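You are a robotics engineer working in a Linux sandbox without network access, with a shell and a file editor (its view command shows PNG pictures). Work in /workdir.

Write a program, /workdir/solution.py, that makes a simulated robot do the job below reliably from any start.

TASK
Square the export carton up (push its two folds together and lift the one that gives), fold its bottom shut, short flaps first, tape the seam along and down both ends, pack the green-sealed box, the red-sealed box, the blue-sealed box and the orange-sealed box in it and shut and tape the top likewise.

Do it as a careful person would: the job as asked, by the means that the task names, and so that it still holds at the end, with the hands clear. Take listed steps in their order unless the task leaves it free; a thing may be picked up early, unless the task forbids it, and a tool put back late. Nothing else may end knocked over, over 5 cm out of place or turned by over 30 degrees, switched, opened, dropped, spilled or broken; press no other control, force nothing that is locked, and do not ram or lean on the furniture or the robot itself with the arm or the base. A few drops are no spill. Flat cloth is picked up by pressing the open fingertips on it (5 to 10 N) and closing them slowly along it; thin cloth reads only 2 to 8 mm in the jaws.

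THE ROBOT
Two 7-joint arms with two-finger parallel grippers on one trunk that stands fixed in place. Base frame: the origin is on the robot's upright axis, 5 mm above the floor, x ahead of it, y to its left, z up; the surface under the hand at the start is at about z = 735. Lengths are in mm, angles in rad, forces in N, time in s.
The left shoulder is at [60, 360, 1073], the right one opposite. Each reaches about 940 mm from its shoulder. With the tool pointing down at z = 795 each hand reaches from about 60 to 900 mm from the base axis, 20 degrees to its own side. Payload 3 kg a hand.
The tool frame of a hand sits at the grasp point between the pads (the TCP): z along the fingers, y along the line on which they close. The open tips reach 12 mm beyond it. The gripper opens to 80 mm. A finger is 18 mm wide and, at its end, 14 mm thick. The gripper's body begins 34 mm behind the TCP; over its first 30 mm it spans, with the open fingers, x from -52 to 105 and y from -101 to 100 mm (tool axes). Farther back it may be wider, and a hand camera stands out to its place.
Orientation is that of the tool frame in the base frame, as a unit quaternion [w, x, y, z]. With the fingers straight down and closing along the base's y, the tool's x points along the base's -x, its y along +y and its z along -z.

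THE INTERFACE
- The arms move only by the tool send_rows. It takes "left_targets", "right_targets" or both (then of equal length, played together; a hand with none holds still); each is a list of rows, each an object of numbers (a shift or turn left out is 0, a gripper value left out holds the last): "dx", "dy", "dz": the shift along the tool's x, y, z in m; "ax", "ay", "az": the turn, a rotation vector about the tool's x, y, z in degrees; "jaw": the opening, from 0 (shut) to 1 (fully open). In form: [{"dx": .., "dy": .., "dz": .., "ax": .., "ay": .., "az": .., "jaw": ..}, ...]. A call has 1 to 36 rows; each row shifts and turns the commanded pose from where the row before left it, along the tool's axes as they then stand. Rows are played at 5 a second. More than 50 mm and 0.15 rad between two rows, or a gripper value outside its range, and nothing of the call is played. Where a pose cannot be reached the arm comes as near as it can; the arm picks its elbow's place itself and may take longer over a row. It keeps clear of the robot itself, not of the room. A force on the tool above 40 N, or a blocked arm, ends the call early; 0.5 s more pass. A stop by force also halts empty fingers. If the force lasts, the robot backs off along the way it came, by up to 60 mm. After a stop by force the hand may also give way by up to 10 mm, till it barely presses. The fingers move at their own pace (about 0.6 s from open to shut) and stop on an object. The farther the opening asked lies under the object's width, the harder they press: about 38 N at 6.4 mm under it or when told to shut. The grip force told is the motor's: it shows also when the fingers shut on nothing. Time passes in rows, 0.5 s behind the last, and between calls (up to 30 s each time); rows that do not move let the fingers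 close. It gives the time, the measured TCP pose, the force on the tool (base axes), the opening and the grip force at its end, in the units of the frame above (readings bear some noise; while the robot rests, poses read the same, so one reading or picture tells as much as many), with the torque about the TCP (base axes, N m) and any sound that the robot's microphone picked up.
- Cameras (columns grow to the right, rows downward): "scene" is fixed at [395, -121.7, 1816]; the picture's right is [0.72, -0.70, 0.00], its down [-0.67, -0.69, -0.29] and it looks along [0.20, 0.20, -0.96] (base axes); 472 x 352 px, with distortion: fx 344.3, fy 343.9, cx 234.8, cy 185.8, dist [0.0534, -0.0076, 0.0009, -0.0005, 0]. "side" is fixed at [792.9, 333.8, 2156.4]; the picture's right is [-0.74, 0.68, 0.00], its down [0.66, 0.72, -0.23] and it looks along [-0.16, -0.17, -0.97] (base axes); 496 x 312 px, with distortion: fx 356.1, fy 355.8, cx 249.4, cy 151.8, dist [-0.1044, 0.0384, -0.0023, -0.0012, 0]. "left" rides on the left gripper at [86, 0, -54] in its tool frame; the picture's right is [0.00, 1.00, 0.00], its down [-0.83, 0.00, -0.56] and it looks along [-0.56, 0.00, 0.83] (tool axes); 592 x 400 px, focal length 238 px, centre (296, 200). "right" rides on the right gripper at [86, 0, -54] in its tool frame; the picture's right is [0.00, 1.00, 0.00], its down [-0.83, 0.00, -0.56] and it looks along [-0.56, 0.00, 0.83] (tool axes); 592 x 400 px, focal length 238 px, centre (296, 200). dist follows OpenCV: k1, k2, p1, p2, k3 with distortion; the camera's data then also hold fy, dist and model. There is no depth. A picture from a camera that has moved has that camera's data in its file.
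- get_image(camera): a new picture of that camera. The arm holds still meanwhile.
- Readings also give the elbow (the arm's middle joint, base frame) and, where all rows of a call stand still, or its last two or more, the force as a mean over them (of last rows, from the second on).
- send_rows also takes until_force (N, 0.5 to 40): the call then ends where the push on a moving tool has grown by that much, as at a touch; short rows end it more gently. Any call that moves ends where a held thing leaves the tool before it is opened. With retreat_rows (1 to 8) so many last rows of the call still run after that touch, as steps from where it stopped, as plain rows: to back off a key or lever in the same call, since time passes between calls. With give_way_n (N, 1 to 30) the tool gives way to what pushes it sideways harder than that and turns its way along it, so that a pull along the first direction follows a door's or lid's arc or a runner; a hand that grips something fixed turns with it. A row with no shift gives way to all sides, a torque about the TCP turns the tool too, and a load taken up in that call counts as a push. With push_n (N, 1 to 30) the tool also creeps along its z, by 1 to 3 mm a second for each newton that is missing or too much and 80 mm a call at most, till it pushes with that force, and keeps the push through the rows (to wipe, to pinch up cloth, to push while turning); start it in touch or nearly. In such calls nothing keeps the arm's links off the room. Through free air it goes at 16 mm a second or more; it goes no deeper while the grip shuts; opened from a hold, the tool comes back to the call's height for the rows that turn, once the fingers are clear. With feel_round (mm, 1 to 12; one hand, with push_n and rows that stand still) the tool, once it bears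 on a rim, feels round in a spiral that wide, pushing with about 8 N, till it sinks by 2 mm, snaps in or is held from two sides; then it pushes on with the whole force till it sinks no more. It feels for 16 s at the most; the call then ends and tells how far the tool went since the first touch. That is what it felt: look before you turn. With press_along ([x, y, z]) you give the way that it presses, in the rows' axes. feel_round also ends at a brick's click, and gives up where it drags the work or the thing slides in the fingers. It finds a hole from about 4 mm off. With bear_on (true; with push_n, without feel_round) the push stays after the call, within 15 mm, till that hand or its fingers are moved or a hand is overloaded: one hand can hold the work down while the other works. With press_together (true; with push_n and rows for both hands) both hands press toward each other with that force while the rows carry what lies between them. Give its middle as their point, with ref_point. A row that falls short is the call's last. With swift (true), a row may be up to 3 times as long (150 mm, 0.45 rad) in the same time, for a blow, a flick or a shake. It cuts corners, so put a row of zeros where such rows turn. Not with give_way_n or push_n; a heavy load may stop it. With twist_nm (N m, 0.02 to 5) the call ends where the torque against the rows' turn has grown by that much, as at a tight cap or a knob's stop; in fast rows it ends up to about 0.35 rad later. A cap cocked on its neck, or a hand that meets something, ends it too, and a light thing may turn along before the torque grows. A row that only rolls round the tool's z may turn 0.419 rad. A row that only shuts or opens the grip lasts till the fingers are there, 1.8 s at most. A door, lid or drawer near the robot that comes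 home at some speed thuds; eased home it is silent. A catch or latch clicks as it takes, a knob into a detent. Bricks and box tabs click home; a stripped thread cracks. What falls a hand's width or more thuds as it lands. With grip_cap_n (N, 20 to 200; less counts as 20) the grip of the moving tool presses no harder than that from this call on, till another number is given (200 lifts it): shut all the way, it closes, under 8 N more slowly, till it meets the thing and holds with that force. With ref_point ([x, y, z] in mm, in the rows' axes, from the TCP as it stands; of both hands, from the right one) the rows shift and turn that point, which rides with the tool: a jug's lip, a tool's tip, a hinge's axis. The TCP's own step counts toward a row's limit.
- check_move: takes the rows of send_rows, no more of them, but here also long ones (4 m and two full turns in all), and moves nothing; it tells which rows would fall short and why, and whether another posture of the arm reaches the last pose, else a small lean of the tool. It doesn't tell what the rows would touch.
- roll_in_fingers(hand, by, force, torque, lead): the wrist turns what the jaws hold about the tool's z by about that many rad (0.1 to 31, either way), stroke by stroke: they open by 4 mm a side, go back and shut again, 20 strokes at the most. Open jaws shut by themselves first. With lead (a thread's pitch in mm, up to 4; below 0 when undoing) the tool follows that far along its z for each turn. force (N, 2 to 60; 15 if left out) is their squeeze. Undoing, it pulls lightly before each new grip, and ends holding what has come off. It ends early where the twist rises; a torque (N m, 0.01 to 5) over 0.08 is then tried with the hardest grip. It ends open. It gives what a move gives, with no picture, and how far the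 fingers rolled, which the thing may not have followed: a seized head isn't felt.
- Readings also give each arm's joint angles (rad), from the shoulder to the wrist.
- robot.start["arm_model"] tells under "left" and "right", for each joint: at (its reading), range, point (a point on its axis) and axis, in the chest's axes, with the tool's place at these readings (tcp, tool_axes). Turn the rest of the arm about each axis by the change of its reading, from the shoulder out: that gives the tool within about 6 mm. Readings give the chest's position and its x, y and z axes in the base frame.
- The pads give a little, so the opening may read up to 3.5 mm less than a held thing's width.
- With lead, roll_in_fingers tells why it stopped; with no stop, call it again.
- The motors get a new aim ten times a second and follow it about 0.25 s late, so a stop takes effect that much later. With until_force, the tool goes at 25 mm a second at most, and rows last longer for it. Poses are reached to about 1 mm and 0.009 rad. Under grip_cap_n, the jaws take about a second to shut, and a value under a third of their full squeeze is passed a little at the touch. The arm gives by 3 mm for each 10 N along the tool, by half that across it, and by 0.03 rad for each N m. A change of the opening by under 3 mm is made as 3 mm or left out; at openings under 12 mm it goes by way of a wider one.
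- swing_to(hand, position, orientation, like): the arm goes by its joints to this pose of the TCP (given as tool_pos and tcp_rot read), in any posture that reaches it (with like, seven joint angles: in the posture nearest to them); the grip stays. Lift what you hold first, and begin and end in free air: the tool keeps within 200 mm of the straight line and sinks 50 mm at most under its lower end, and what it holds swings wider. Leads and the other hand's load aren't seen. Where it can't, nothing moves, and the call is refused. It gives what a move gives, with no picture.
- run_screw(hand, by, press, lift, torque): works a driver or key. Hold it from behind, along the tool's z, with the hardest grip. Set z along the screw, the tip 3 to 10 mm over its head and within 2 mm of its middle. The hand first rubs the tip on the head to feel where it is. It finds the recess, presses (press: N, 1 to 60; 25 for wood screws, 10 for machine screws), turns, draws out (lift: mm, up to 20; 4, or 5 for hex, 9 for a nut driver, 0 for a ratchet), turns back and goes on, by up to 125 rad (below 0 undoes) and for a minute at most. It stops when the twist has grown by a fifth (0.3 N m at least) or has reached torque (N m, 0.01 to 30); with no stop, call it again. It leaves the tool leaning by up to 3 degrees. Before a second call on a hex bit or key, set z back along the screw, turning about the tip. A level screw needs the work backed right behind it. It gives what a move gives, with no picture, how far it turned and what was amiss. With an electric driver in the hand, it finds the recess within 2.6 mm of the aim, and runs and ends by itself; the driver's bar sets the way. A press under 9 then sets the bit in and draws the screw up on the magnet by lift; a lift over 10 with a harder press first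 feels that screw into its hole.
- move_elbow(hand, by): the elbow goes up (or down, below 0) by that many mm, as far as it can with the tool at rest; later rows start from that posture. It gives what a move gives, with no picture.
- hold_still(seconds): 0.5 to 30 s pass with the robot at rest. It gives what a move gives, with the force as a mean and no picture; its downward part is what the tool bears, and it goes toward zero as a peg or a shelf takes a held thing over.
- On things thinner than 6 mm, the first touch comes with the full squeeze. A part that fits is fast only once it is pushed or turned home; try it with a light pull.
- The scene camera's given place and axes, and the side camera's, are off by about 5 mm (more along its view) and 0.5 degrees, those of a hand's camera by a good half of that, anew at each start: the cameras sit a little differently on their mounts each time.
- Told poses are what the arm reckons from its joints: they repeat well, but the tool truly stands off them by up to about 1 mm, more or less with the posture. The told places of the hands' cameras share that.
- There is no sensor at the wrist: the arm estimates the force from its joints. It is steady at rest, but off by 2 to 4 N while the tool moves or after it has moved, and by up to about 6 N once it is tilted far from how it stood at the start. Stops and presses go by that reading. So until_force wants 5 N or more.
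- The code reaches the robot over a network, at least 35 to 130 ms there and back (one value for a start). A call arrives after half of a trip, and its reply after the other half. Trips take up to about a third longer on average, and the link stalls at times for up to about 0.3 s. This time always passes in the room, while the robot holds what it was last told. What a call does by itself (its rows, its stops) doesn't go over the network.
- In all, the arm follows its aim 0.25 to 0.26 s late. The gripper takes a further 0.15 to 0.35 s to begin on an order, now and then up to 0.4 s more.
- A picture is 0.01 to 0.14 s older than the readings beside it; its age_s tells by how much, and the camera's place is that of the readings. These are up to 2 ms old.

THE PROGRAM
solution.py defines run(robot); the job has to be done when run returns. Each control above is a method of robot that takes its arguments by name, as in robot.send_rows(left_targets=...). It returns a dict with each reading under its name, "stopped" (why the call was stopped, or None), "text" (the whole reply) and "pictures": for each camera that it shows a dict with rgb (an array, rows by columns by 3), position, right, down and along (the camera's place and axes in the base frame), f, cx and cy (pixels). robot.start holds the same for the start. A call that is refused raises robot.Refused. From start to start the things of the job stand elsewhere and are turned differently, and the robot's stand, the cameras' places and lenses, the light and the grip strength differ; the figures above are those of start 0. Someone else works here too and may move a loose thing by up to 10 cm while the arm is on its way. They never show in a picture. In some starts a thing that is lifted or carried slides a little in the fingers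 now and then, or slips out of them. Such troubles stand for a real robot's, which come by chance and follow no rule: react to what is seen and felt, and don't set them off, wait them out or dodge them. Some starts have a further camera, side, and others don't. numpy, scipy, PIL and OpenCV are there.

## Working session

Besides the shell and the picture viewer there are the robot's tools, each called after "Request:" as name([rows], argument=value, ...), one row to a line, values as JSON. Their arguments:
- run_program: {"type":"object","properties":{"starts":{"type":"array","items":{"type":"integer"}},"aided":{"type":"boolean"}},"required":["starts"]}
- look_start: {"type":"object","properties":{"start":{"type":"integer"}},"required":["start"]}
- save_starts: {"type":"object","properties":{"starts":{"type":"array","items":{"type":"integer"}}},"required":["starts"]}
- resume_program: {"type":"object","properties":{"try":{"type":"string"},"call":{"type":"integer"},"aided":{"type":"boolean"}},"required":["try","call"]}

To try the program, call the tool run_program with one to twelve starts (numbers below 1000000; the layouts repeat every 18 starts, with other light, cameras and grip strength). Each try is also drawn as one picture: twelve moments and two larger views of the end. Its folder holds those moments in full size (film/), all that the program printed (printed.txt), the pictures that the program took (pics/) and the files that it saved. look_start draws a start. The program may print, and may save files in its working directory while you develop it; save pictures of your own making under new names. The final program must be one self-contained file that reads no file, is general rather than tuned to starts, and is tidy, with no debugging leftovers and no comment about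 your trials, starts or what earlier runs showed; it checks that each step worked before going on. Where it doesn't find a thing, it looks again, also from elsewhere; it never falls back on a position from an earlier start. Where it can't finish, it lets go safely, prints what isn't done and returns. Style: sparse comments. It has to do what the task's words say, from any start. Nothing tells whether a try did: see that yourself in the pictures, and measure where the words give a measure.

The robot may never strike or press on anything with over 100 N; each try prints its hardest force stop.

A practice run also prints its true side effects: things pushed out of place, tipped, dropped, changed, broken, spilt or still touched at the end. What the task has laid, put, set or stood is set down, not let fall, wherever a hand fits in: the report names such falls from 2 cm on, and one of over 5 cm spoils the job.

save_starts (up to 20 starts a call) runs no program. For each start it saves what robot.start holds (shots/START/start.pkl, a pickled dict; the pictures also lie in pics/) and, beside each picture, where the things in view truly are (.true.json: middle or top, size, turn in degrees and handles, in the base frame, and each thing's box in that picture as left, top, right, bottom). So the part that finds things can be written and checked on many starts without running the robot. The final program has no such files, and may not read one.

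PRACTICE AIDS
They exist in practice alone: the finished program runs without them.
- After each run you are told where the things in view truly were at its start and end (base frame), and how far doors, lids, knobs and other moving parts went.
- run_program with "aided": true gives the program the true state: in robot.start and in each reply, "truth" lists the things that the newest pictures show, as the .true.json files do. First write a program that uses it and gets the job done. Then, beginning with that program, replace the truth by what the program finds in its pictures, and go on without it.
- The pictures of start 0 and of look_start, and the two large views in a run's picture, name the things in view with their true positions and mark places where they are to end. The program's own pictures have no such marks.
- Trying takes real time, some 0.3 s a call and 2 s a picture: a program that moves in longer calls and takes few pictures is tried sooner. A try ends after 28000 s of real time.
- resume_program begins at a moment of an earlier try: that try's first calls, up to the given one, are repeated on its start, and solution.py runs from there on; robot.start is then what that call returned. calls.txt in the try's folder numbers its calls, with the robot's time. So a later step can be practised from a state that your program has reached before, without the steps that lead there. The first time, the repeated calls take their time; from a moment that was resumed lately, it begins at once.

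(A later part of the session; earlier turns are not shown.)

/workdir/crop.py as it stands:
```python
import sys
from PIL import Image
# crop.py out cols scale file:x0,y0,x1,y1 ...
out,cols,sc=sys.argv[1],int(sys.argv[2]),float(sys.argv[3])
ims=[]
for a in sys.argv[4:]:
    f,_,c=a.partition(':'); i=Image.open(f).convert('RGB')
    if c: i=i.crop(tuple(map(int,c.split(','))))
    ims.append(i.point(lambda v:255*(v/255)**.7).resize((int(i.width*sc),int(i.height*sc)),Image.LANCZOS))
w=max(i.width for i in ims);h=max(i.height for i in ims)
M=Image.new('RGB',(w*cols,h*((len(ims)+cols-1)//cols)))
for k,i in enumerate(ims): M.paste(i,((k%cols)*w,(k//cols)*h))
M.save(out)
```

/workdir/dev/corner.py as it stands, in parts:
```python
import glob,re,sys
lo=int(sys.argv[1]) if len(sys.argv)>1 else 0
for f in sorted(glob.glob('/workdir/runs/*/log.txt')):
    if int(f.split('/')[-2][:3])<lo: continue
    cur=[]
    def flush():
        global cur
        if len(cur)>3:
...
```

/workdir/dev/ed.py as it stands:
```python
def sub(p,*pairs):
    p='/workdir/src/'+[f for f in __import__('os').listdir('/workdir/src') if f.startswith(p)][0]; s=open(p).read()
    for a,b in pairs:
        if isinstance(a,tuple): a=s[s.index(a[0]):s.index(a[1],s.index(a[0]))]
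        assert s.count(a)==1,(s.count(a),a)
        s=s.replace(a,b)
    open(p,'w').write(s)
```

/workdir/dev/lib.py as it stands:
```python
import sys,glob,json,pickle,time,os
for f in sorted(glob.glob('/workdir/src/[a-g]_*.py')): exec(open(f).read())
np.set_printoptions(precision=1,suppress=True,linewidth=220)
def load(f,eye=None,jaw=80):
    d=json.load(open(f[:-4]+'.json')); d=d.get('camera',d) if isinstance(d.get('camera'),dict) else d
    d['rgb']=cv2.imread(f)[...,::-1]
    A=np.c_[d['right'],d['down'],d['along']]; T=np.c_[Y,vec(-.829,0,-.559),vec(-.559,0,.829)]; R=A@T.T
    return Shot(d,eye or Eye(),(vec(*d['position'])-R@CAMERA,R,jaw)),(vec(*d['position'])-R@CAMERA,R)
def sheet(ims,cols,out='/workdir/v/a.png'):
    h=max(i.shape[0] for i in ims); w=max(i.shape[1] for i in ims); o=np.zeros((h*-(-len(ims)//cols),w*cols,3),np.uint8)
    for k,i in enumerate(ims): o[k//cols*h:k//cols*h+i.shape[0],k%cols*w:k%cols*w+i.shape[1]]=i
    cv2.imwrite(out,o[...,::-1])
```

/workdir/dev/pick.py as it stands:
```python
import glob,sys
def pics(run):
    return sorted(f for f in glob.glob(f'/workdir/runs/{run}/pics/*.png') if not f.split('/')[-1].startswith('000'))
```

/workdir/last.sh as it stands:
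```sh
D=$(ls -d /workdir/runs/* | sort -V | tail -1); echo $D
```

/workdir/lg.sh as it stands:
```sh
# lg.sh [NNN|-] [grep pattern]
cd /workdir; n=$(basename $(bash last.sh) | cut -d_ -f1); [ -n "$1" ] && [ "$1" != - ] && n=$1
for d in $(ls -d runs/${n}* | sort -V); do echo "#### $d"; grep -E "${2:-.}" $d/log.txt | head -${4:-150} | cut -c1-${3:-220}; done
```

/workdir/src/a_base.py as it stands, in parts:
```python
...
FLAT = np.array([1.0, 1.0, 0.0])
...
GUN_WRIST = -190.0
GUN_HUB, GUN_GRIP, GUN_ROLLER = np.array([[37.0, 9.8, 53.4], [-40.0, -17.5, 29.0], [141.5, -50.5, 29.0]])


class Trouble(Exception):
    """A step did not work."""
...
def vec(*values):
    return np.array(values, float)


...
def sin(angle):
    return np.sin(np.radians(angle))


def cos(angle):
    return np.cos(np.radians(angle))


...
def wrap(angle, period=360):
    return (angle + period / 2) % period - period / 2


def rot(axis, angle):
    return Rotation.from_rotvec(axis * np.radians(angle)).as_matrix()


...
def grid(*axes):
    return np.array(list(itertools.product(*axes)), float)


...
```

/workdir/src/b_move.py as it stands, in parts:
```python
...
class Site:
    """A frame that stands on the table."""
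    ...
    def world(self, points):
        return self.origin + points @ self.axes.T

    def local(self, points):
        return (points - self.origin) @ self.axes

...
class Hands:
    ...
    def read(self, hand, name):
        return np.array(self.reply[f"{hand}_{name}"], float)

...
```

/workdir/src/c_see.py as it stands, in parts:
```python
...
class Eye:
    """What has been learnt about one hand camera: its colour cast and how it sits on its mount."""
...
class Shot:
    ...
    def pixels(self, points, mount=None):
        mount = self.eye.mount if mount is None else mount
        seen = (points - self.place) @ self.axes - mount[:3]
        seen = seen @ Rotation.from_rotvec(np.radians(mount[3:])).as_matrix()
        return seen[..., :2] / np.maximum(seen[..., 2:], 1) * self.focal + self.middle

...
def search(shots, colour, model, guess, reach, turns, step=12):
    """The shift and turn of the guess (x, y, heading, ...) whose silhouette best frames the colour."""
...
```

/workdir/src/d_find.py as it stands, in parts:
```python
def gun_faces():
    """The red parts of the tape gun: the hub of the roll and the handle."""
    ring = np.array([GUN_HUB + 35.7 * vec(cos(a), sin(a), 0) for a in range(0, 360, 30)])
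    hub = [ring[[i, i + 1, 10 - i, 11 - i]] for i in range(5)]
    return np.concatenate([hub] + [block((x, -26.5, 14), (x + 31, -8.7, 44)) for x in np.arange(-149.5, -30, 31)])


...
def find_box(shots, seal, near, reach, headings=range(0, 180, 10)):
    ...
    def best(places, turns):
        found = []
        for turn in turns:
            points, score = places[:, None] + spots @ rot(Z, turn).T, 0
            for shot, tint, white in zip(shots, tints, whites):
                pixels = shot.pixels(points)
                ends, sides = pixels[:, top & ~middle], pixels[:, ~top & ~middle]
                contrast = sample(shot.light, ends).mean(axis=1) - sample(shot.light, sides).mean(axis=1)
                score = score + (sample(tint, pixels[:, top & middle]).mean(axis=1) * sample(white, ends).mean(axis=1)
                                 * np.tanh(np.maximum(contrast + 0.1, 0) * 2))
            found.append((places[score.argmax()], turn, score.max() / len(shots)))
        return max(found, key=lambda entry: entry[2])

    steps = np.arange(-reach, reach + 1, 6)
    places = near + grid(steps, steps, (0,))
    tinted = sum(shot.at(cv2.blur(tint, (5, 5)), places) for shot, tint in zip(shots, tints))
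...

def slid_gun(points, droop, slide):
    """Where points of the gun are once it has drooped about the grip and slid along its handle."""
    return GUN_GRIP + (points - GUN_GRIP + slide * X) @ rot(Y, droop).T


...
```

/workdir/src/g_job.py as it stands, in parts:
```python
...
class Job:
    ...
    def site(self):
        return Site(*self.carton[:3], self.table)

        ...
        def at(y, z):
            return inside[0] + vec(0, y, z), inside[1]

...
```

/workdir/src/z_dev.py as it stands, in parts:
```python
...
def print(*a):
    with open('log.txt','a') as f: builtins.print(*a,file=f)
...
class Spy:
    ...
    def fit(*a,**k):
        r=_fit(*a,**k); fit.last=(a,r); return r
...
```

Request:
resume_program(try="089_start10", call=281, aided=true)

```text
start 10: the program ran to its end; ended at 581 s after 13 calls; force stops 0; side effects: none; picture: runs/092_start10/film.png
truly, at the start (base frame, mm): green-sealed box middle [592.0, -68.0, 803.0], turned -148.0 degrees; export carton inside top [525.0, 267.0, 814.0], turned -149.0 degrees; red-sealed box middle [621.0, -118.0, 803.0], turned -148.0 degrees; blue-sealed box middle [654.0, -166.0, 803.0], turned -148.0 degrees; orange-sealed box middle [683.0, -216.0, 803.0], turned -148.0 degrees; ribbed foam stand middle [638.0, -142.0, 753.0], turned -148.0 degrees; export carton back wall middle [432.0, 130.0, 747.0], turned to 178.0 degrees (shut 90.0, open 0.0); export carton back bottom flap middle [374.0, 228.0, 747.0], turned to 0.0 degrees (shut 90.0, open 0.0); export carton left bottom flap middle [530.0, 317.0, 744.0], turned to 0.0 degrees (shut 90.0, open 0.0); export carton left wall middle [587.0, 223.0, 744.0], turned to 2.0 degrees (shut 90.0, open 0.0); export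 carton front bottom flap middle [502.0, 305.0, 738.0], turned to 0.0 degrees (shut 90.0, open 0.0); export carton left top flap middle [643.0, 129.0, 744.0], turned to 0.0 degrees (shut 90.0, open 0.0); export carton back top flap middle [491.0, 33.0, 747.0], turned to 0.0 degrees (shut 90.0, open 0.0); export carton front top flap middle [620.0, 110.0, 738.0], turned to 0.0 degrees (shut 90.0, open 0.0)
truly, at the end (base frame, mm): export carton middle [472.0, 87.0, 887.0], turned -12.0 degrees; green-sealed box middle [592.0, -68.0, 803.0], turned -148.0 degrees; export carton inside top [487.0, 162.0, 957.0], turned -12.0 degrees; red-sealed box middle [621.0, -118.0, 803.0], turned -148.0 degrees; blue-sealed box middle [654.0, -166.0, 803.0], turned -148.0 degrees; orange-sealed box middle [683.0, -216.0, 803.0], turned -148.0 degrees; red tape gun middle [394.0, 368.0, 763.0], turned 0.0 degrees; export carton back wall middle [506.0, 237.0, 887.0], turned to 91.1 degrees (shut 90.0, open 0.0); export carton left wall middle [384.0, 184.0, 887.0], turned to 88.9 degrees (shut 90.0, open 0.0); export carton back bottom flap middle [498.0, 200.0, 963.0], turned to 90.2 degrees (shut 90.0, open 0.0); export carton back top flap middle [505.0, 236.0, 774.0], turned to 1.3 degrees (shut 90.0, open 0.0); export carton left bottom flap middle [421.0, 176.0, 959.0], turned to 90.0 degrees (shut 90.0, open 0.0); export carton left top flap middle [385.0, 184.0, 778.0], turned to 1.3 degrees (shut 90.0, open 0.0); export carton front bottom flap middle [479.0, 124.0, 963.0], turned to 90.3 degrees (shut 90.0, open 0.0); export carton right bottom flap middle [556.0, 149.0, 959.0], turned to 90.0 degrees (shut 90.0, open 0.0); export carton right top flap middle [593.0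, 140.0, 778.0], turned to -0.1 degrees (shut 90.0, open 0.0)
truly, parts that move: export carton back wall turns from 90 (shut) to 0 (open) degrees: 178 at the start, 45 to 178 on the way, 91.1 at the end; export carton back bottom flap turns from 90 (shut) to 0 (open) degrees: 0 at the start, -91.3 to 90.3 on the way, 90.2 at the end; export carton left bottom flap turns from 90 (shut) to 0 (open) degrees: 0 at the start, 0 to 141.2 on the way, 90 at the end; export carton left wall turns from 90 (shut) to 0 (open) degrees: 2 at the start, 2 to 135 on the way, 88.9 at the end; export carton front bottom flap turns from 90 (shut) to 0 (open) degrees: 0 at the start, -90.8 to 90.3 on the way, 90.3 at the end; export carton left top flap turns from 90 (shut) to 0 (open) degrees: 0 at the start, 0 to 1.4 on the way, 1.3 at the end; export carton back top flap turns from 90 (shut) to 0 (open) degrees: 0 at the start, 0 to 2.5 on the way, 1.3 at the end; export carton front top flap turns from 90 (shut) to 0 (open) degrees: 0 at the start, 0 to 3.6 on the way, 1.1 at the end
```

```bash
cd /workdir && bash lg.sh - . 500; D=$(bash last.sh); python3 crop.py v/a.png 2 1 $(ls $D/pics/*_left.png | tail -3)
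```

```text
#### runs/092_start10
  170 park_right swing r F[1 3 2] w79.7 
  171 park_right r F[1 3 2] w79.7 
  172  l F[-2 -1 1] w79.6 
  173  swing l F[0 -1 0] w79.6 
  174  l F[-1 -1 2] w79.6 
{'name': 'red tape gun', 'centre': [394.0, 368.0, 763.0], 'size': [307.0, 125.0, 58.0], 'yaw': 0.0, 'tilt': 176, 'foot_top_z': [723.0, 804.0], 'handles': [[301.0, 386.0, 757.0]]} 736.1
  176  swing l F[-1 -1 1] w79.6 
  177  l F[-1 0 1] w79.6 
{'name': 'red tape gun', 'centre': [394.0, 368.0, 763.0], 'size': [307.0, 125.0, 58.0], 'yaw': 0.0, 'tilt': 176, 'foot_top_z': [723.0, 804.0], 'handles': [[301.0, 386.0, 757.0]]} 736.1
  179  l F[-1 -1 0] w79.6 
  180  swing l F[-1 -1 1] w79.6 
  181  l F[0 -2 1] w79.6 
{'name': 'red tape gun', 'centre': [394.0, 368.0, 763.0], 'size': [307.0, 125.0, 58.0], 'yaw': 0.0, 'tilt': 176, 'foot_top_z': [723.0, 804.0], 'handles': [[301.0, 386.0, 757.0]]} 736.1
```

View /workdir/v/a.png

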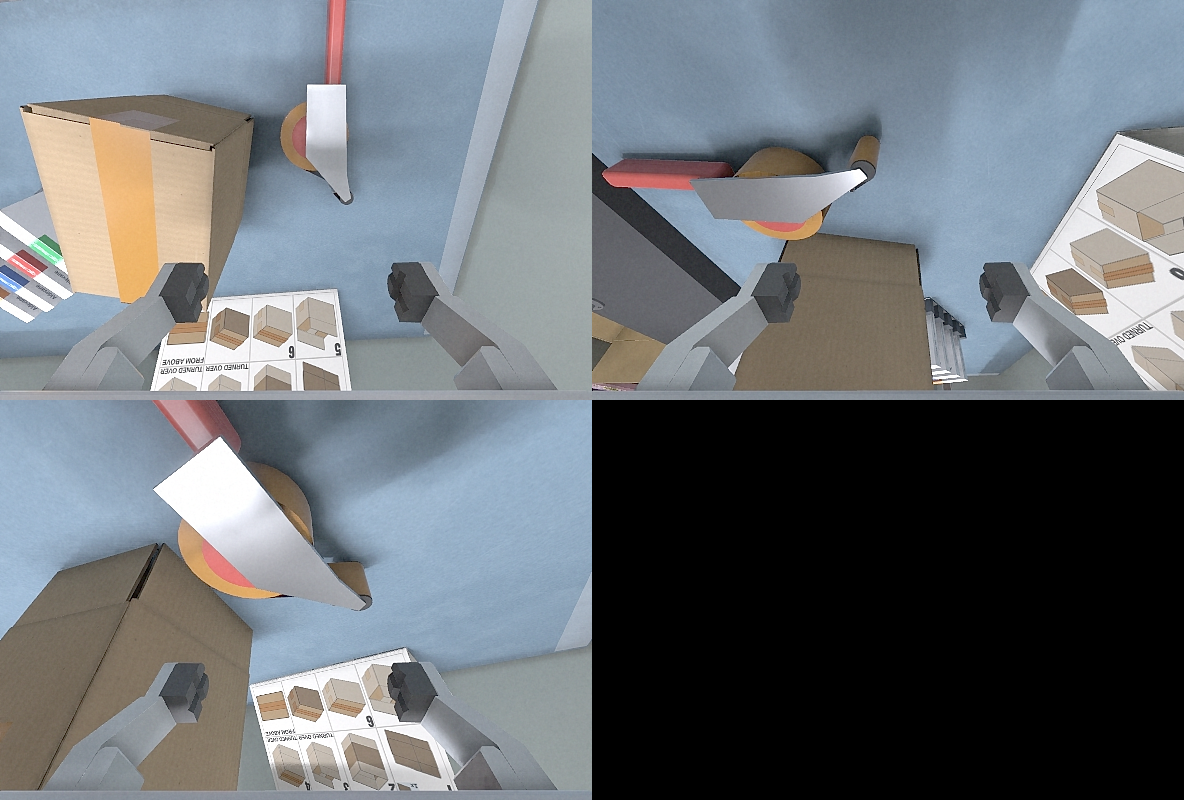

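```bash
cd /workdir && cat > dev/g1.py <<'E'
exec(open('/workdir/dev/pick.py').read()); exec(open('/workdir/dev/lib.py').read())
p=[f for f in pics('092_start10') if 'left' in f][-3:]
R=rot(Y,-3.7)@rot(X,180); c=vec(394,368,763); ims=[]
e=Eye()
def flat(s,c,R,z):
    P=grid(np.arange(-165,170,.5),np.arange(85,-85,-.5),(z-29,)).reshape(670,-1,3).transpose(1,0,2)@R.T+c
    im=np.uint8(np.clip(np.stack([s.at(s.rgb[...,k],P) for k in range(3)],-1),0,255)).copy()
    for x in range(-150,170,25): cv2.line(im,(2*(x+165),0),(2*(x+165),340),(255,255,0) if x%100==0 else (0,90,0),1)
    for y in range(-75,80,25): cv2.line(im,(0,2*(85-y)),(670,2*(85-y)),(255,255,0) if y==0 else (0,90,0),1)
    return im
for f in p: ims.append(flat(load(f,e)[0],c,R,0))
ims.append(flat(load('/workdir/runs/090_start11/pics/672_left.png')[0],vec(631,451,786),rot(Z,13)@rot(Y,-6.7)@rot(X,90),0))
f=[f for f in pics('091_start40') if 'left' in f][-8]; s=load(f)[0]
for z in(2,54): ims.append(flat(s,vec(659,407,739+29),rot(Z,14.7),z))
sheet(ims,2)
E
python3 dev/g1.py
```

```text
(no output)
```

View /workdir/v/a.png

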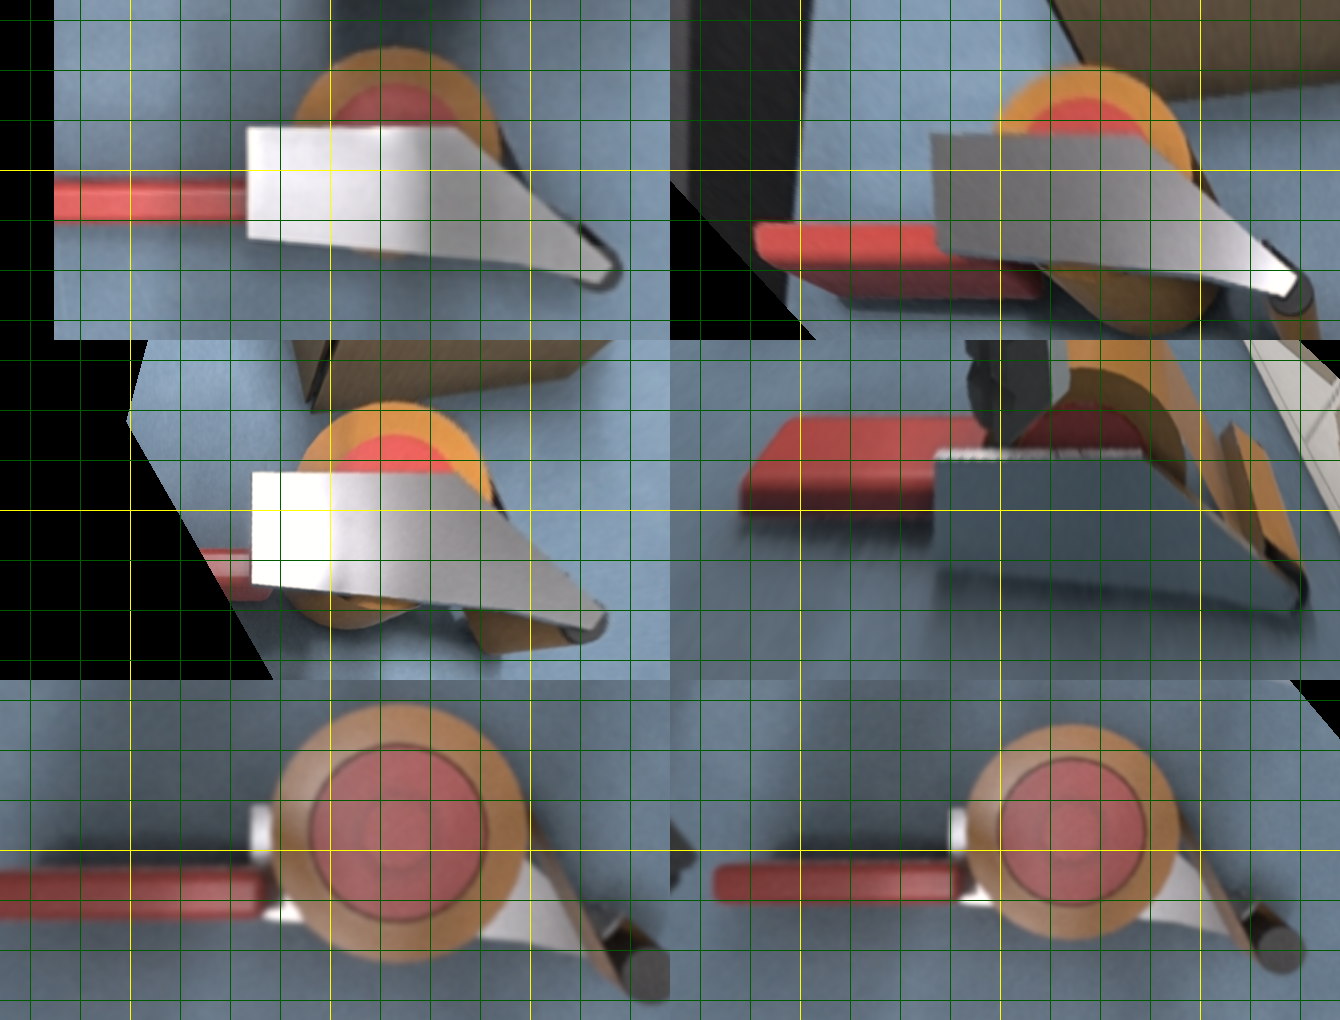

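```bash
cd /workdir && cp -r src src_bak1 && python3 - <<'E'
exec(open('/workdir/dev/ed.py').read())
sub('a',('''[141.5, -50.5, 29.0]])
''','''[141.5, -50.5, 29.0]])
GUN_ROLL, GUN_HANDLE = np.array([[37.0, 9.8, 29.0], [-87.5, -17.5, 29.0]])
GUN_LIES = {"face up": (0, 0, 29), "plate up": (180, 3, 27), "on its belly": (90, 7, 46), "on its back": (-90, 22, 50)}
'''))
sub('c',(('def gun_faces():','    hub = '),'''def gun_ring(radius, z):
    return np.array([GUN_HUB * FLAT + vec(radius * cos(a), radius * sin(a), z) for a in range(0, 360, 30)])


def gun_faces():
    """The red parts of the tape gun: the hub of the roll and the handle."""
    ring = gun_ring(35.7, GUN_HUB[2])
'''))
sub('d',('def slid_gun(','''def fallen(points, lie):
    """Where points of the gun are when it has rolled and pitched into this lie."""
    roll, pitch, height = GUN_LIES[lie]
    return (points - 29 * Z) @ (rot(Y, -pitch) @ rot(X, roll)).T + height * Z


def gun_likeness(shot, site, lie):
    """How well the picture's red (1) and orange (2) agree with a gun that lies there (0 to 1)."""
    from_plate = (site.local(shot.place) - fallen(0 * Z, lie)) @ (fallen(Z, lie) - fallen(0 * Z, lie)) < 0
    tape = np.array([(x, y, z) for x, y in ((82, 41), (131, -57), (152, -52)) for z in (4, 54)])
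    plate = np.array([(-37, 22, 0), (68, 22, 0), (146, -50, 0), (139, -58, 0), (-37, -34, 0)])
    parts = [(gun_faces()[5:].reshape(-1, 3), 1), (tape, 2), (np.r_[gun_ring(55, 4), gun_ring(55, 54)], 2),
             (gun_ring(36, 4 if from_plate else 54), 1)] + [(plate, 0)] * int(from_plate)
    drawn = np.zeros(shot.open.shape, np.uint8)
    for points, colour in parts:
        cv2.fillConvexPoly(drawn, cv2.convexHull(np.int32(shot.pixels(site.world(fallen(points, lie))) + 0.5)), colour)
    seen = np.where(shot.masks["red"] > 0.5, 1, 2 * (shot.masks["brown"] > 0.7))
    near = cv2.dilate(drawn, np.ones((21, 21))) * shot.open > 0
    return np.sqrt(np.prod([(near & (drawn == colour) & (seen == colour)).sum()
                            / (100 + (near & ((drawn == colour) | (seen == colour))).sum()) for colour in (1, 2)]))


def find_fallen_gun(shot, near, table):
    """Find the handle, then the lie that best explains what is round it: likeness, lie and place."""
    def handle(lie):
        return lambda state: Site(*state, table).world(fallen(gun_faces()[5:], lie))

    rough, found = search([shot], "red", handle("face up"), near, 400, range(0, 180, 10), 10), []
    for lie, turn in itertools.product(GUN_LIES, rough[2] - vec(0, 180)):
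        middle = Site(*rough).world(GUN_HANDLE) - rot(Z, turn) @ fallen(GUN_HANDLE, lie)
        state = fit([shot], "red", handle(lie), vec(*middle[:2], wrap(turn)), (15, 15, 8))[0]
        found.append((gun_likeness(shot, Site(*state, table), lie), lie, state))
    return max(found, key=lambda entry: entry[0])


def slid_gun('''))
E
cat > dev/g2.py <<'E'
exec(open('/workdir/dev/pick.py').read()); exec(open('/workdir/dev/lib.py').read())
_g=gun_likeness; L=[]
def gun_likeness(*a): r=_g(*a); L.append(round(100*r)); return r
for r,ks,tab,tr in(('092_start10',(-3,-2,-1),736,(394,368,0)),('089_start10',(-1,),736,(394,368,0)),('090_start11',(-2,-1),740,(631,451,13)),('091_start40',(-1,-8,-7),739,(560,240,71))):
    e=Eye()
    for k in ks:
        s=load([f for f in pics(r) if 'left' in f][k],e)[0]; t=time.time(); L=[]
        o=find_fallen_gun(s,vec(560,400,0),tab); print(r,k,round(o[0],2),*o[1:],tr,sorted(L)[::-1],f'{time.time()-t:.1f}s')
E
python3 dev/g2.py
```

```text
Traceback (most recent call last):
  File "<stdin>", line 7, in <module>
  File "<string>", line 4, in sub
ValueError: substring not found
Traceback (most recent call last):
  File "/workdir/dev/g2.py", line 2, in <module>
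    _g=gun_likeness; L=[]
       ^^^^^^^^^^^^
NameError: name 'gun_likeness' is not defined
```

```bash
cd /workdir && grep -n "^def " src/c_see.py src/d_find.py | cut -c1-60 | tail -14; python3 - <<'E'
exec(open('/workdir/dev/ed.py').read())
import glob
def ed(*pairs):
    for a,b in pairs:
        k=a[0] if isinstance(a,tuple) else a
        fs=[f for f in glob.glob('/workdir/src/*.py') if k in open(f).read()]; assert len(fs)==1,(fs,k)
        sub(fs[0].split('/')[-1],(a,b))
open('/workdir/dev/ed.py','a').write('''import glob
def ed(*pairs):
    for a,b in pairs:
        k=a[0] if isinstance(a,tuple) else a
        fs=[f for f in glob.glob('/workdir/src/*.py') if k in open(f).read()]; assert len(fs)==1,(fs,k)
        sub(fs[0].split('/')[-1],(a,b))
''')
ed((('def gun_faces():','    hub = '),'''def gun_ring(radius, z):
    return np.array([GUN_HUB * FLAT + vec(radius * cos(a), radius * sin(a), z) for a in range(0, 360, 30)])


def gun_faces():
    """The red parts of the tape gun: the hub of the roll and the handle."""
    ring = gun_ring(35.7, GUN_HUB[2])
'''),('def slid_gun(','''def fallen(points, lie):
    """Where points of the gun are when it has rolled and pitched into this lie."""
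    roll, pitch, height = GUN_LIES[lie]
    return (points - 29 * Z) @ (rot(Y, -pitch) @ rot(X, roll)).T + height * Z


def gun_likeness(shot, site, lie):
    """How well the picture's red (1) and orange (2) agree with a gun that lies there (0 to 1)."""
    from_plate = (site.local(shot.place) - fallen(0 * Z, lie)) @ (fallen(Z, lie) - fallen(0 * Z, lie)) < 0
    tape = np.array([(x, y, z) for x, y in ((82, 41), (131, -57), (152, -52)) for z in (4, 54)])
    plate = np.array([(-37, 22, 0), (68, 22, 0), (146, -50, 0), (139, -58, 0), (-37, -34, 0)])
    parts = [(gun_faces()[5:].reshape(-1, 3), 1), (tape, 2), (np.r_[gun_ring(55, 4), gun_ring(55, 54)], 2),
             (gun_ring(36, 4 if from_plate else 54), 1)] + [(plate, 0)] * int(from_plate)
    drawn = np.zeros(shot.open.shape, np.uint8)
    for points, colour in parts:
        cv2.fillConvexPoly(drawn, cv2.convexHull(np.int32(shot.pixels(site.world(fallen(points, lie))) + 0.5)), colour)
    seen = np.where(shot.masks["red"] > 0.5, 1, 2 * (shot.masks["brown"] > 0.7))
    near = cv2.dilate(drawn, np.ones((21, 21))) * shot.open > 0
    return np.sqrt(np.prod([(near & (drawn == colour) & (seen == colour)).sum()
                            / (100 + (near & ((drawn == colour) | (seen == colour))).sum()) for colour in (1, 2)]))


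def find_fallen_gun(shot, near, table):
    """Find the handle, then the lie that best explains what is round it: likeness, lie and place."""
    def handle(lie):
        return lambda state: Site(*state, table).world(fallen(gun_faces()[5:], lie))

    rough, found = search([shot], "red", handle("face up"), near, 400, range(0, 180, 10), 10), []
    for lie, turn in itertools.product(GUN_LIES, rough[2] - vec(0, 180)):
        middle = Site(*rough).world(GUN_HANDLE) - rot(Z, turn) @ fallen(GUN_HANDLE, lie)
        state = fit([shot], "red", handle(lie), vec(*middle[:2], wrap(turn)), (15, 15, 8))[0]
        found.append((gun_likeness(shot, Site(*state, table), lie), lie, state))
    return max(found, key=lambda entry: entry[0])


def slid_gun('''))
E
python3 dev/g2.py
```

```text
src/c_see.py:58:def carton_faces(corner, flaps):
src/c_see.py:78:def rim_points(faces):
src/c_see.py:84:def outline(shot, faces):
src/c_see.py:101:def search(shots, colour, model, guess, rea
src/c_see.py:121:def find_edges(shot, colour, faces, reach):
src/c_see.py:134:def fit(shots, colour, model, guess, spread
src/d_find.py:1:def gun_faces():
src/d_find.py:8:def slot_depth(shots, state):
src/d_find.py:17:def seal_mask(shot, seal):
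src/d_find.py:23:def find_box(shots, seal, near, reach, head
src/d_find.py:52:def fit_box(shot, top, turn):
src/d_find.py:64:def carton_model(lie, table):
src/d_find.py:77:def slid_gun(points, droop, slide):
src/d_find.py:82:def find_gun_slide(shot, place):
092_start10 -3 0.63 plate up [395.3 369.2   0. ] (394, 368, 0) [63, 4, 1, 0, 0, 0, 0, 0] 1.5s
092_start10 -2 0.71 plate up [398.1 373.9   0.8] (394, 368, 0) [71, 22, 18, 12, 6, 3, 2, 0] 1.3s
092_start10 -1 0.2 on its belly [485.7 307.6 -16.7] (394, 368, 0) [20, 16, 11, 10, 5, 3, 2, 0] 1.3s
089_start10 -1 0.62 plate up [399.4 368.2  -1.6] (394, 368, 0) [62, 19, 13, 10, 0, 0, 0, 0] 1.4s
090_start11 -2 0.53 on its belly [609.8 445.5  13.2] (631, 451, 13) [53, 36, 30, 21, 0, 0, 0, 0] 1.4s
090_start11 -1 0.74 on its belly [622.6 446.   12.8] (631, 451, 13) [74, 71, 29, 15, 0, 0, 0, 0] 1.3s
091_start40 -1 0.27 on its belly [664.9 123.5  72.5] (560, 240, 71) [27, 12, 0, 0, 0, 0, 0, 0] 1.2s
091_start40 -8 0.76 face up [655.1 404.8  14.6] (560, 240, 71) [76, 25, 23, 9, 0, 0, 0, 0] 1.4s
091_start40 -7 0.85 face up [654.8 405.9  14.6] (560, 240, 71) [85, 32, 22, 4, 3, 0, 0, 0] 1.1s
```

```bash
cd /workdir && python3 - <<'E'
exec(open('/workdir/dev/ed.py').read())
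ed((('def gun_likeness(','def slid_gun('),'''def gun_overlap(shot, site, lie):
    """Pixels that are red (1) or orange (2) in both, and in either, the picture and a gun that lies there."""
    from_plate = (site.local(shot.place) - fallen(0 * Z, lie)) @ (fallen(Z, lie) - fallen(0 * Z, lie)) < 0
    tape = np.array([(x, y, z) for x, y in ((82, 41), (131, -57), (152, -52)) for z in (4, 54)])
    plate = np.array([(-37, 22, 0), (68, 22, 0), (146, -50, 0), (139, -58, 0), (-37, -34, 0)])
    parts = [(gun_faces()[5:].reshape(-1, 3), 1), (tape, 2), (np.r_[gun_ring(55, 4), gun_ring(55, 54)], 2),
             (gun_ring(36, 4 if from_plate else 54), 1)] + [(plate, 0)] * int(from_plate)
    drawn = np.zeros(shot.open.shape, np.uint8)
    for points, colour in parts:
        cv2.fillConvexPoly(drawn, cv2.convexHull(np.int32(shot.pixels(site.world(fallen(points, lie))) + 0.5)), colour)
    near = cv2.dilate(drawn, np.ones((21, 21))) * shot.open > 0
    seen = np.where(shot.masks["red"][near] > 0.5, 1, 2 * (shot.masks["brown"][near] > 0.7))
    return np.array([[join(drawn[near] == colour, seen == colour).sum() for colour in (1, 2)]
                     for join in (np.logical_and, np.logical_or)])


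def find_fallen_gun(shots, near, table):
    """Find the handle, then the lie and place that best explain what is round it; and how well (0 to 1)."""
    def handle(lie):
        return lambda state: Site(*state, table).world(fallen(gun_faces()[5:], lie))

    rough, found = search(shots, "red", handle("face up"), near, 400, range(0, 180, 10), 10), []
    for lie, turn in itertools.product(GUN_LIES, rough[2] - vec(0, 180)):
        middle = Site(*rough).world(GUN_HANDLE) - rot(Z, turn) @ fallen(GUN_HANDLE, lie)
        state = fit(shots, "red", handle(lie), vec(*middle[:2], wrap(turn)), (15, 15, 8))[0]
        for place in state + np.arange(-60, 61, 4)[:, None] * (rot(Z, state[2]) @ X):
            shared, either = sum(gun_overlap(shot, Site(*place, table), lie) for shot in shots)
            found.append((lie, place, np.sqrt(np.prod(shared / (either + 100)))))
    return max(found, key=lambda entry: entry[2])


'''))
E
cat > dev/g2.py <<'E'
exec(open('/workdir/dev/pick.py').read()); exec(open('/workdir/dev/lib.py').read())
s=open('/workdir/src/d_find.py').read(); exec(s.replace("    return max(found, key=lambda entry: entry[2])\n\n\ndef slid","    print([round(max(f[2] for f in found if f[0]==l)*100) for l in GUN_LIES],end=' ')\n    return max(found, key=lambda entry: entry[2])\n\n\ndef slid"))
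for r,q,ks,tr in(('092_start10','089_start10',((-3,-2),(-2,-1),(-1,)),(394,368,0)),('090_start11',0,((-2,-1),(-1,),(-2,)),(631,451,13)),('091_start40',0,((-1,),(-8,),(-7,)),(691,189,71))):
    d=pickle.load(open(f'/workdir/runs/{q or r}/state9.pkl','rb'))[2]
    e=Eye(); e.gain,e.mount=d['eyes']['left']['gain'],d['eyes']['left']['mount']
    for k in ks:
        s=[load([f for f in pics(r) if 'left' in f][i],e)[0] for i in k]; t=time.time()
        o=find_fallen_gun(s,vec(560,400,0),d['table']); print(r,k,*o[:2],round(o[2],2),tr,f'{time.time()-t:.1f}s')
E
python3 dev/g2.py
```

```text
[21, 74, 20, 28] 092_start10 (-3, -2) plate up [393.8 369.1   0.1] 0.74 (394, 368, 0) 3.3s
[15, 68, 20, 22] 092_start10 (-2, -1) plate up [394.7 368.9  -0. ] 0.68 (394, 368, 0) 3.2s
[15, 15, 15, 21] 092_start10 (-1,) on its back [388.5 337.6 164.9] 0.21 (394, 368, 0) 1.7s
[28, 32, 86, 50] 090_start11 (-2, -1) on its belly [631.3 450.8  12.9] 0.86 (631, 451, 13) 3.3s
[29, 19, 85, 71] 090_start11 (-1,) on its belly [631.  450.5  12.8] 0.85 (631, 451, 13) 1.7s
[29, 39, 76, 29] 090_start11 (-2,) on its belly [633.1 454.9  13.4] 0.76 (631, 451, 13) 1.6s
[15, 40, 41, 23] 091_start40 (-1,) on its belly [682.6 180.3  72.7] 0.41 (691, 189, 71) 1.6s
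[81, 21, 23, 26] 091_start40 (-8,) face up [659.4 405.8  14.5] 0.81 (691, 189, 71) 1.7s
[89, 23, 26, 32] 091_start40 (-7,) face up [659.3 406.7  14.4] 0.89 (691, 189, 71) 1.7s
```

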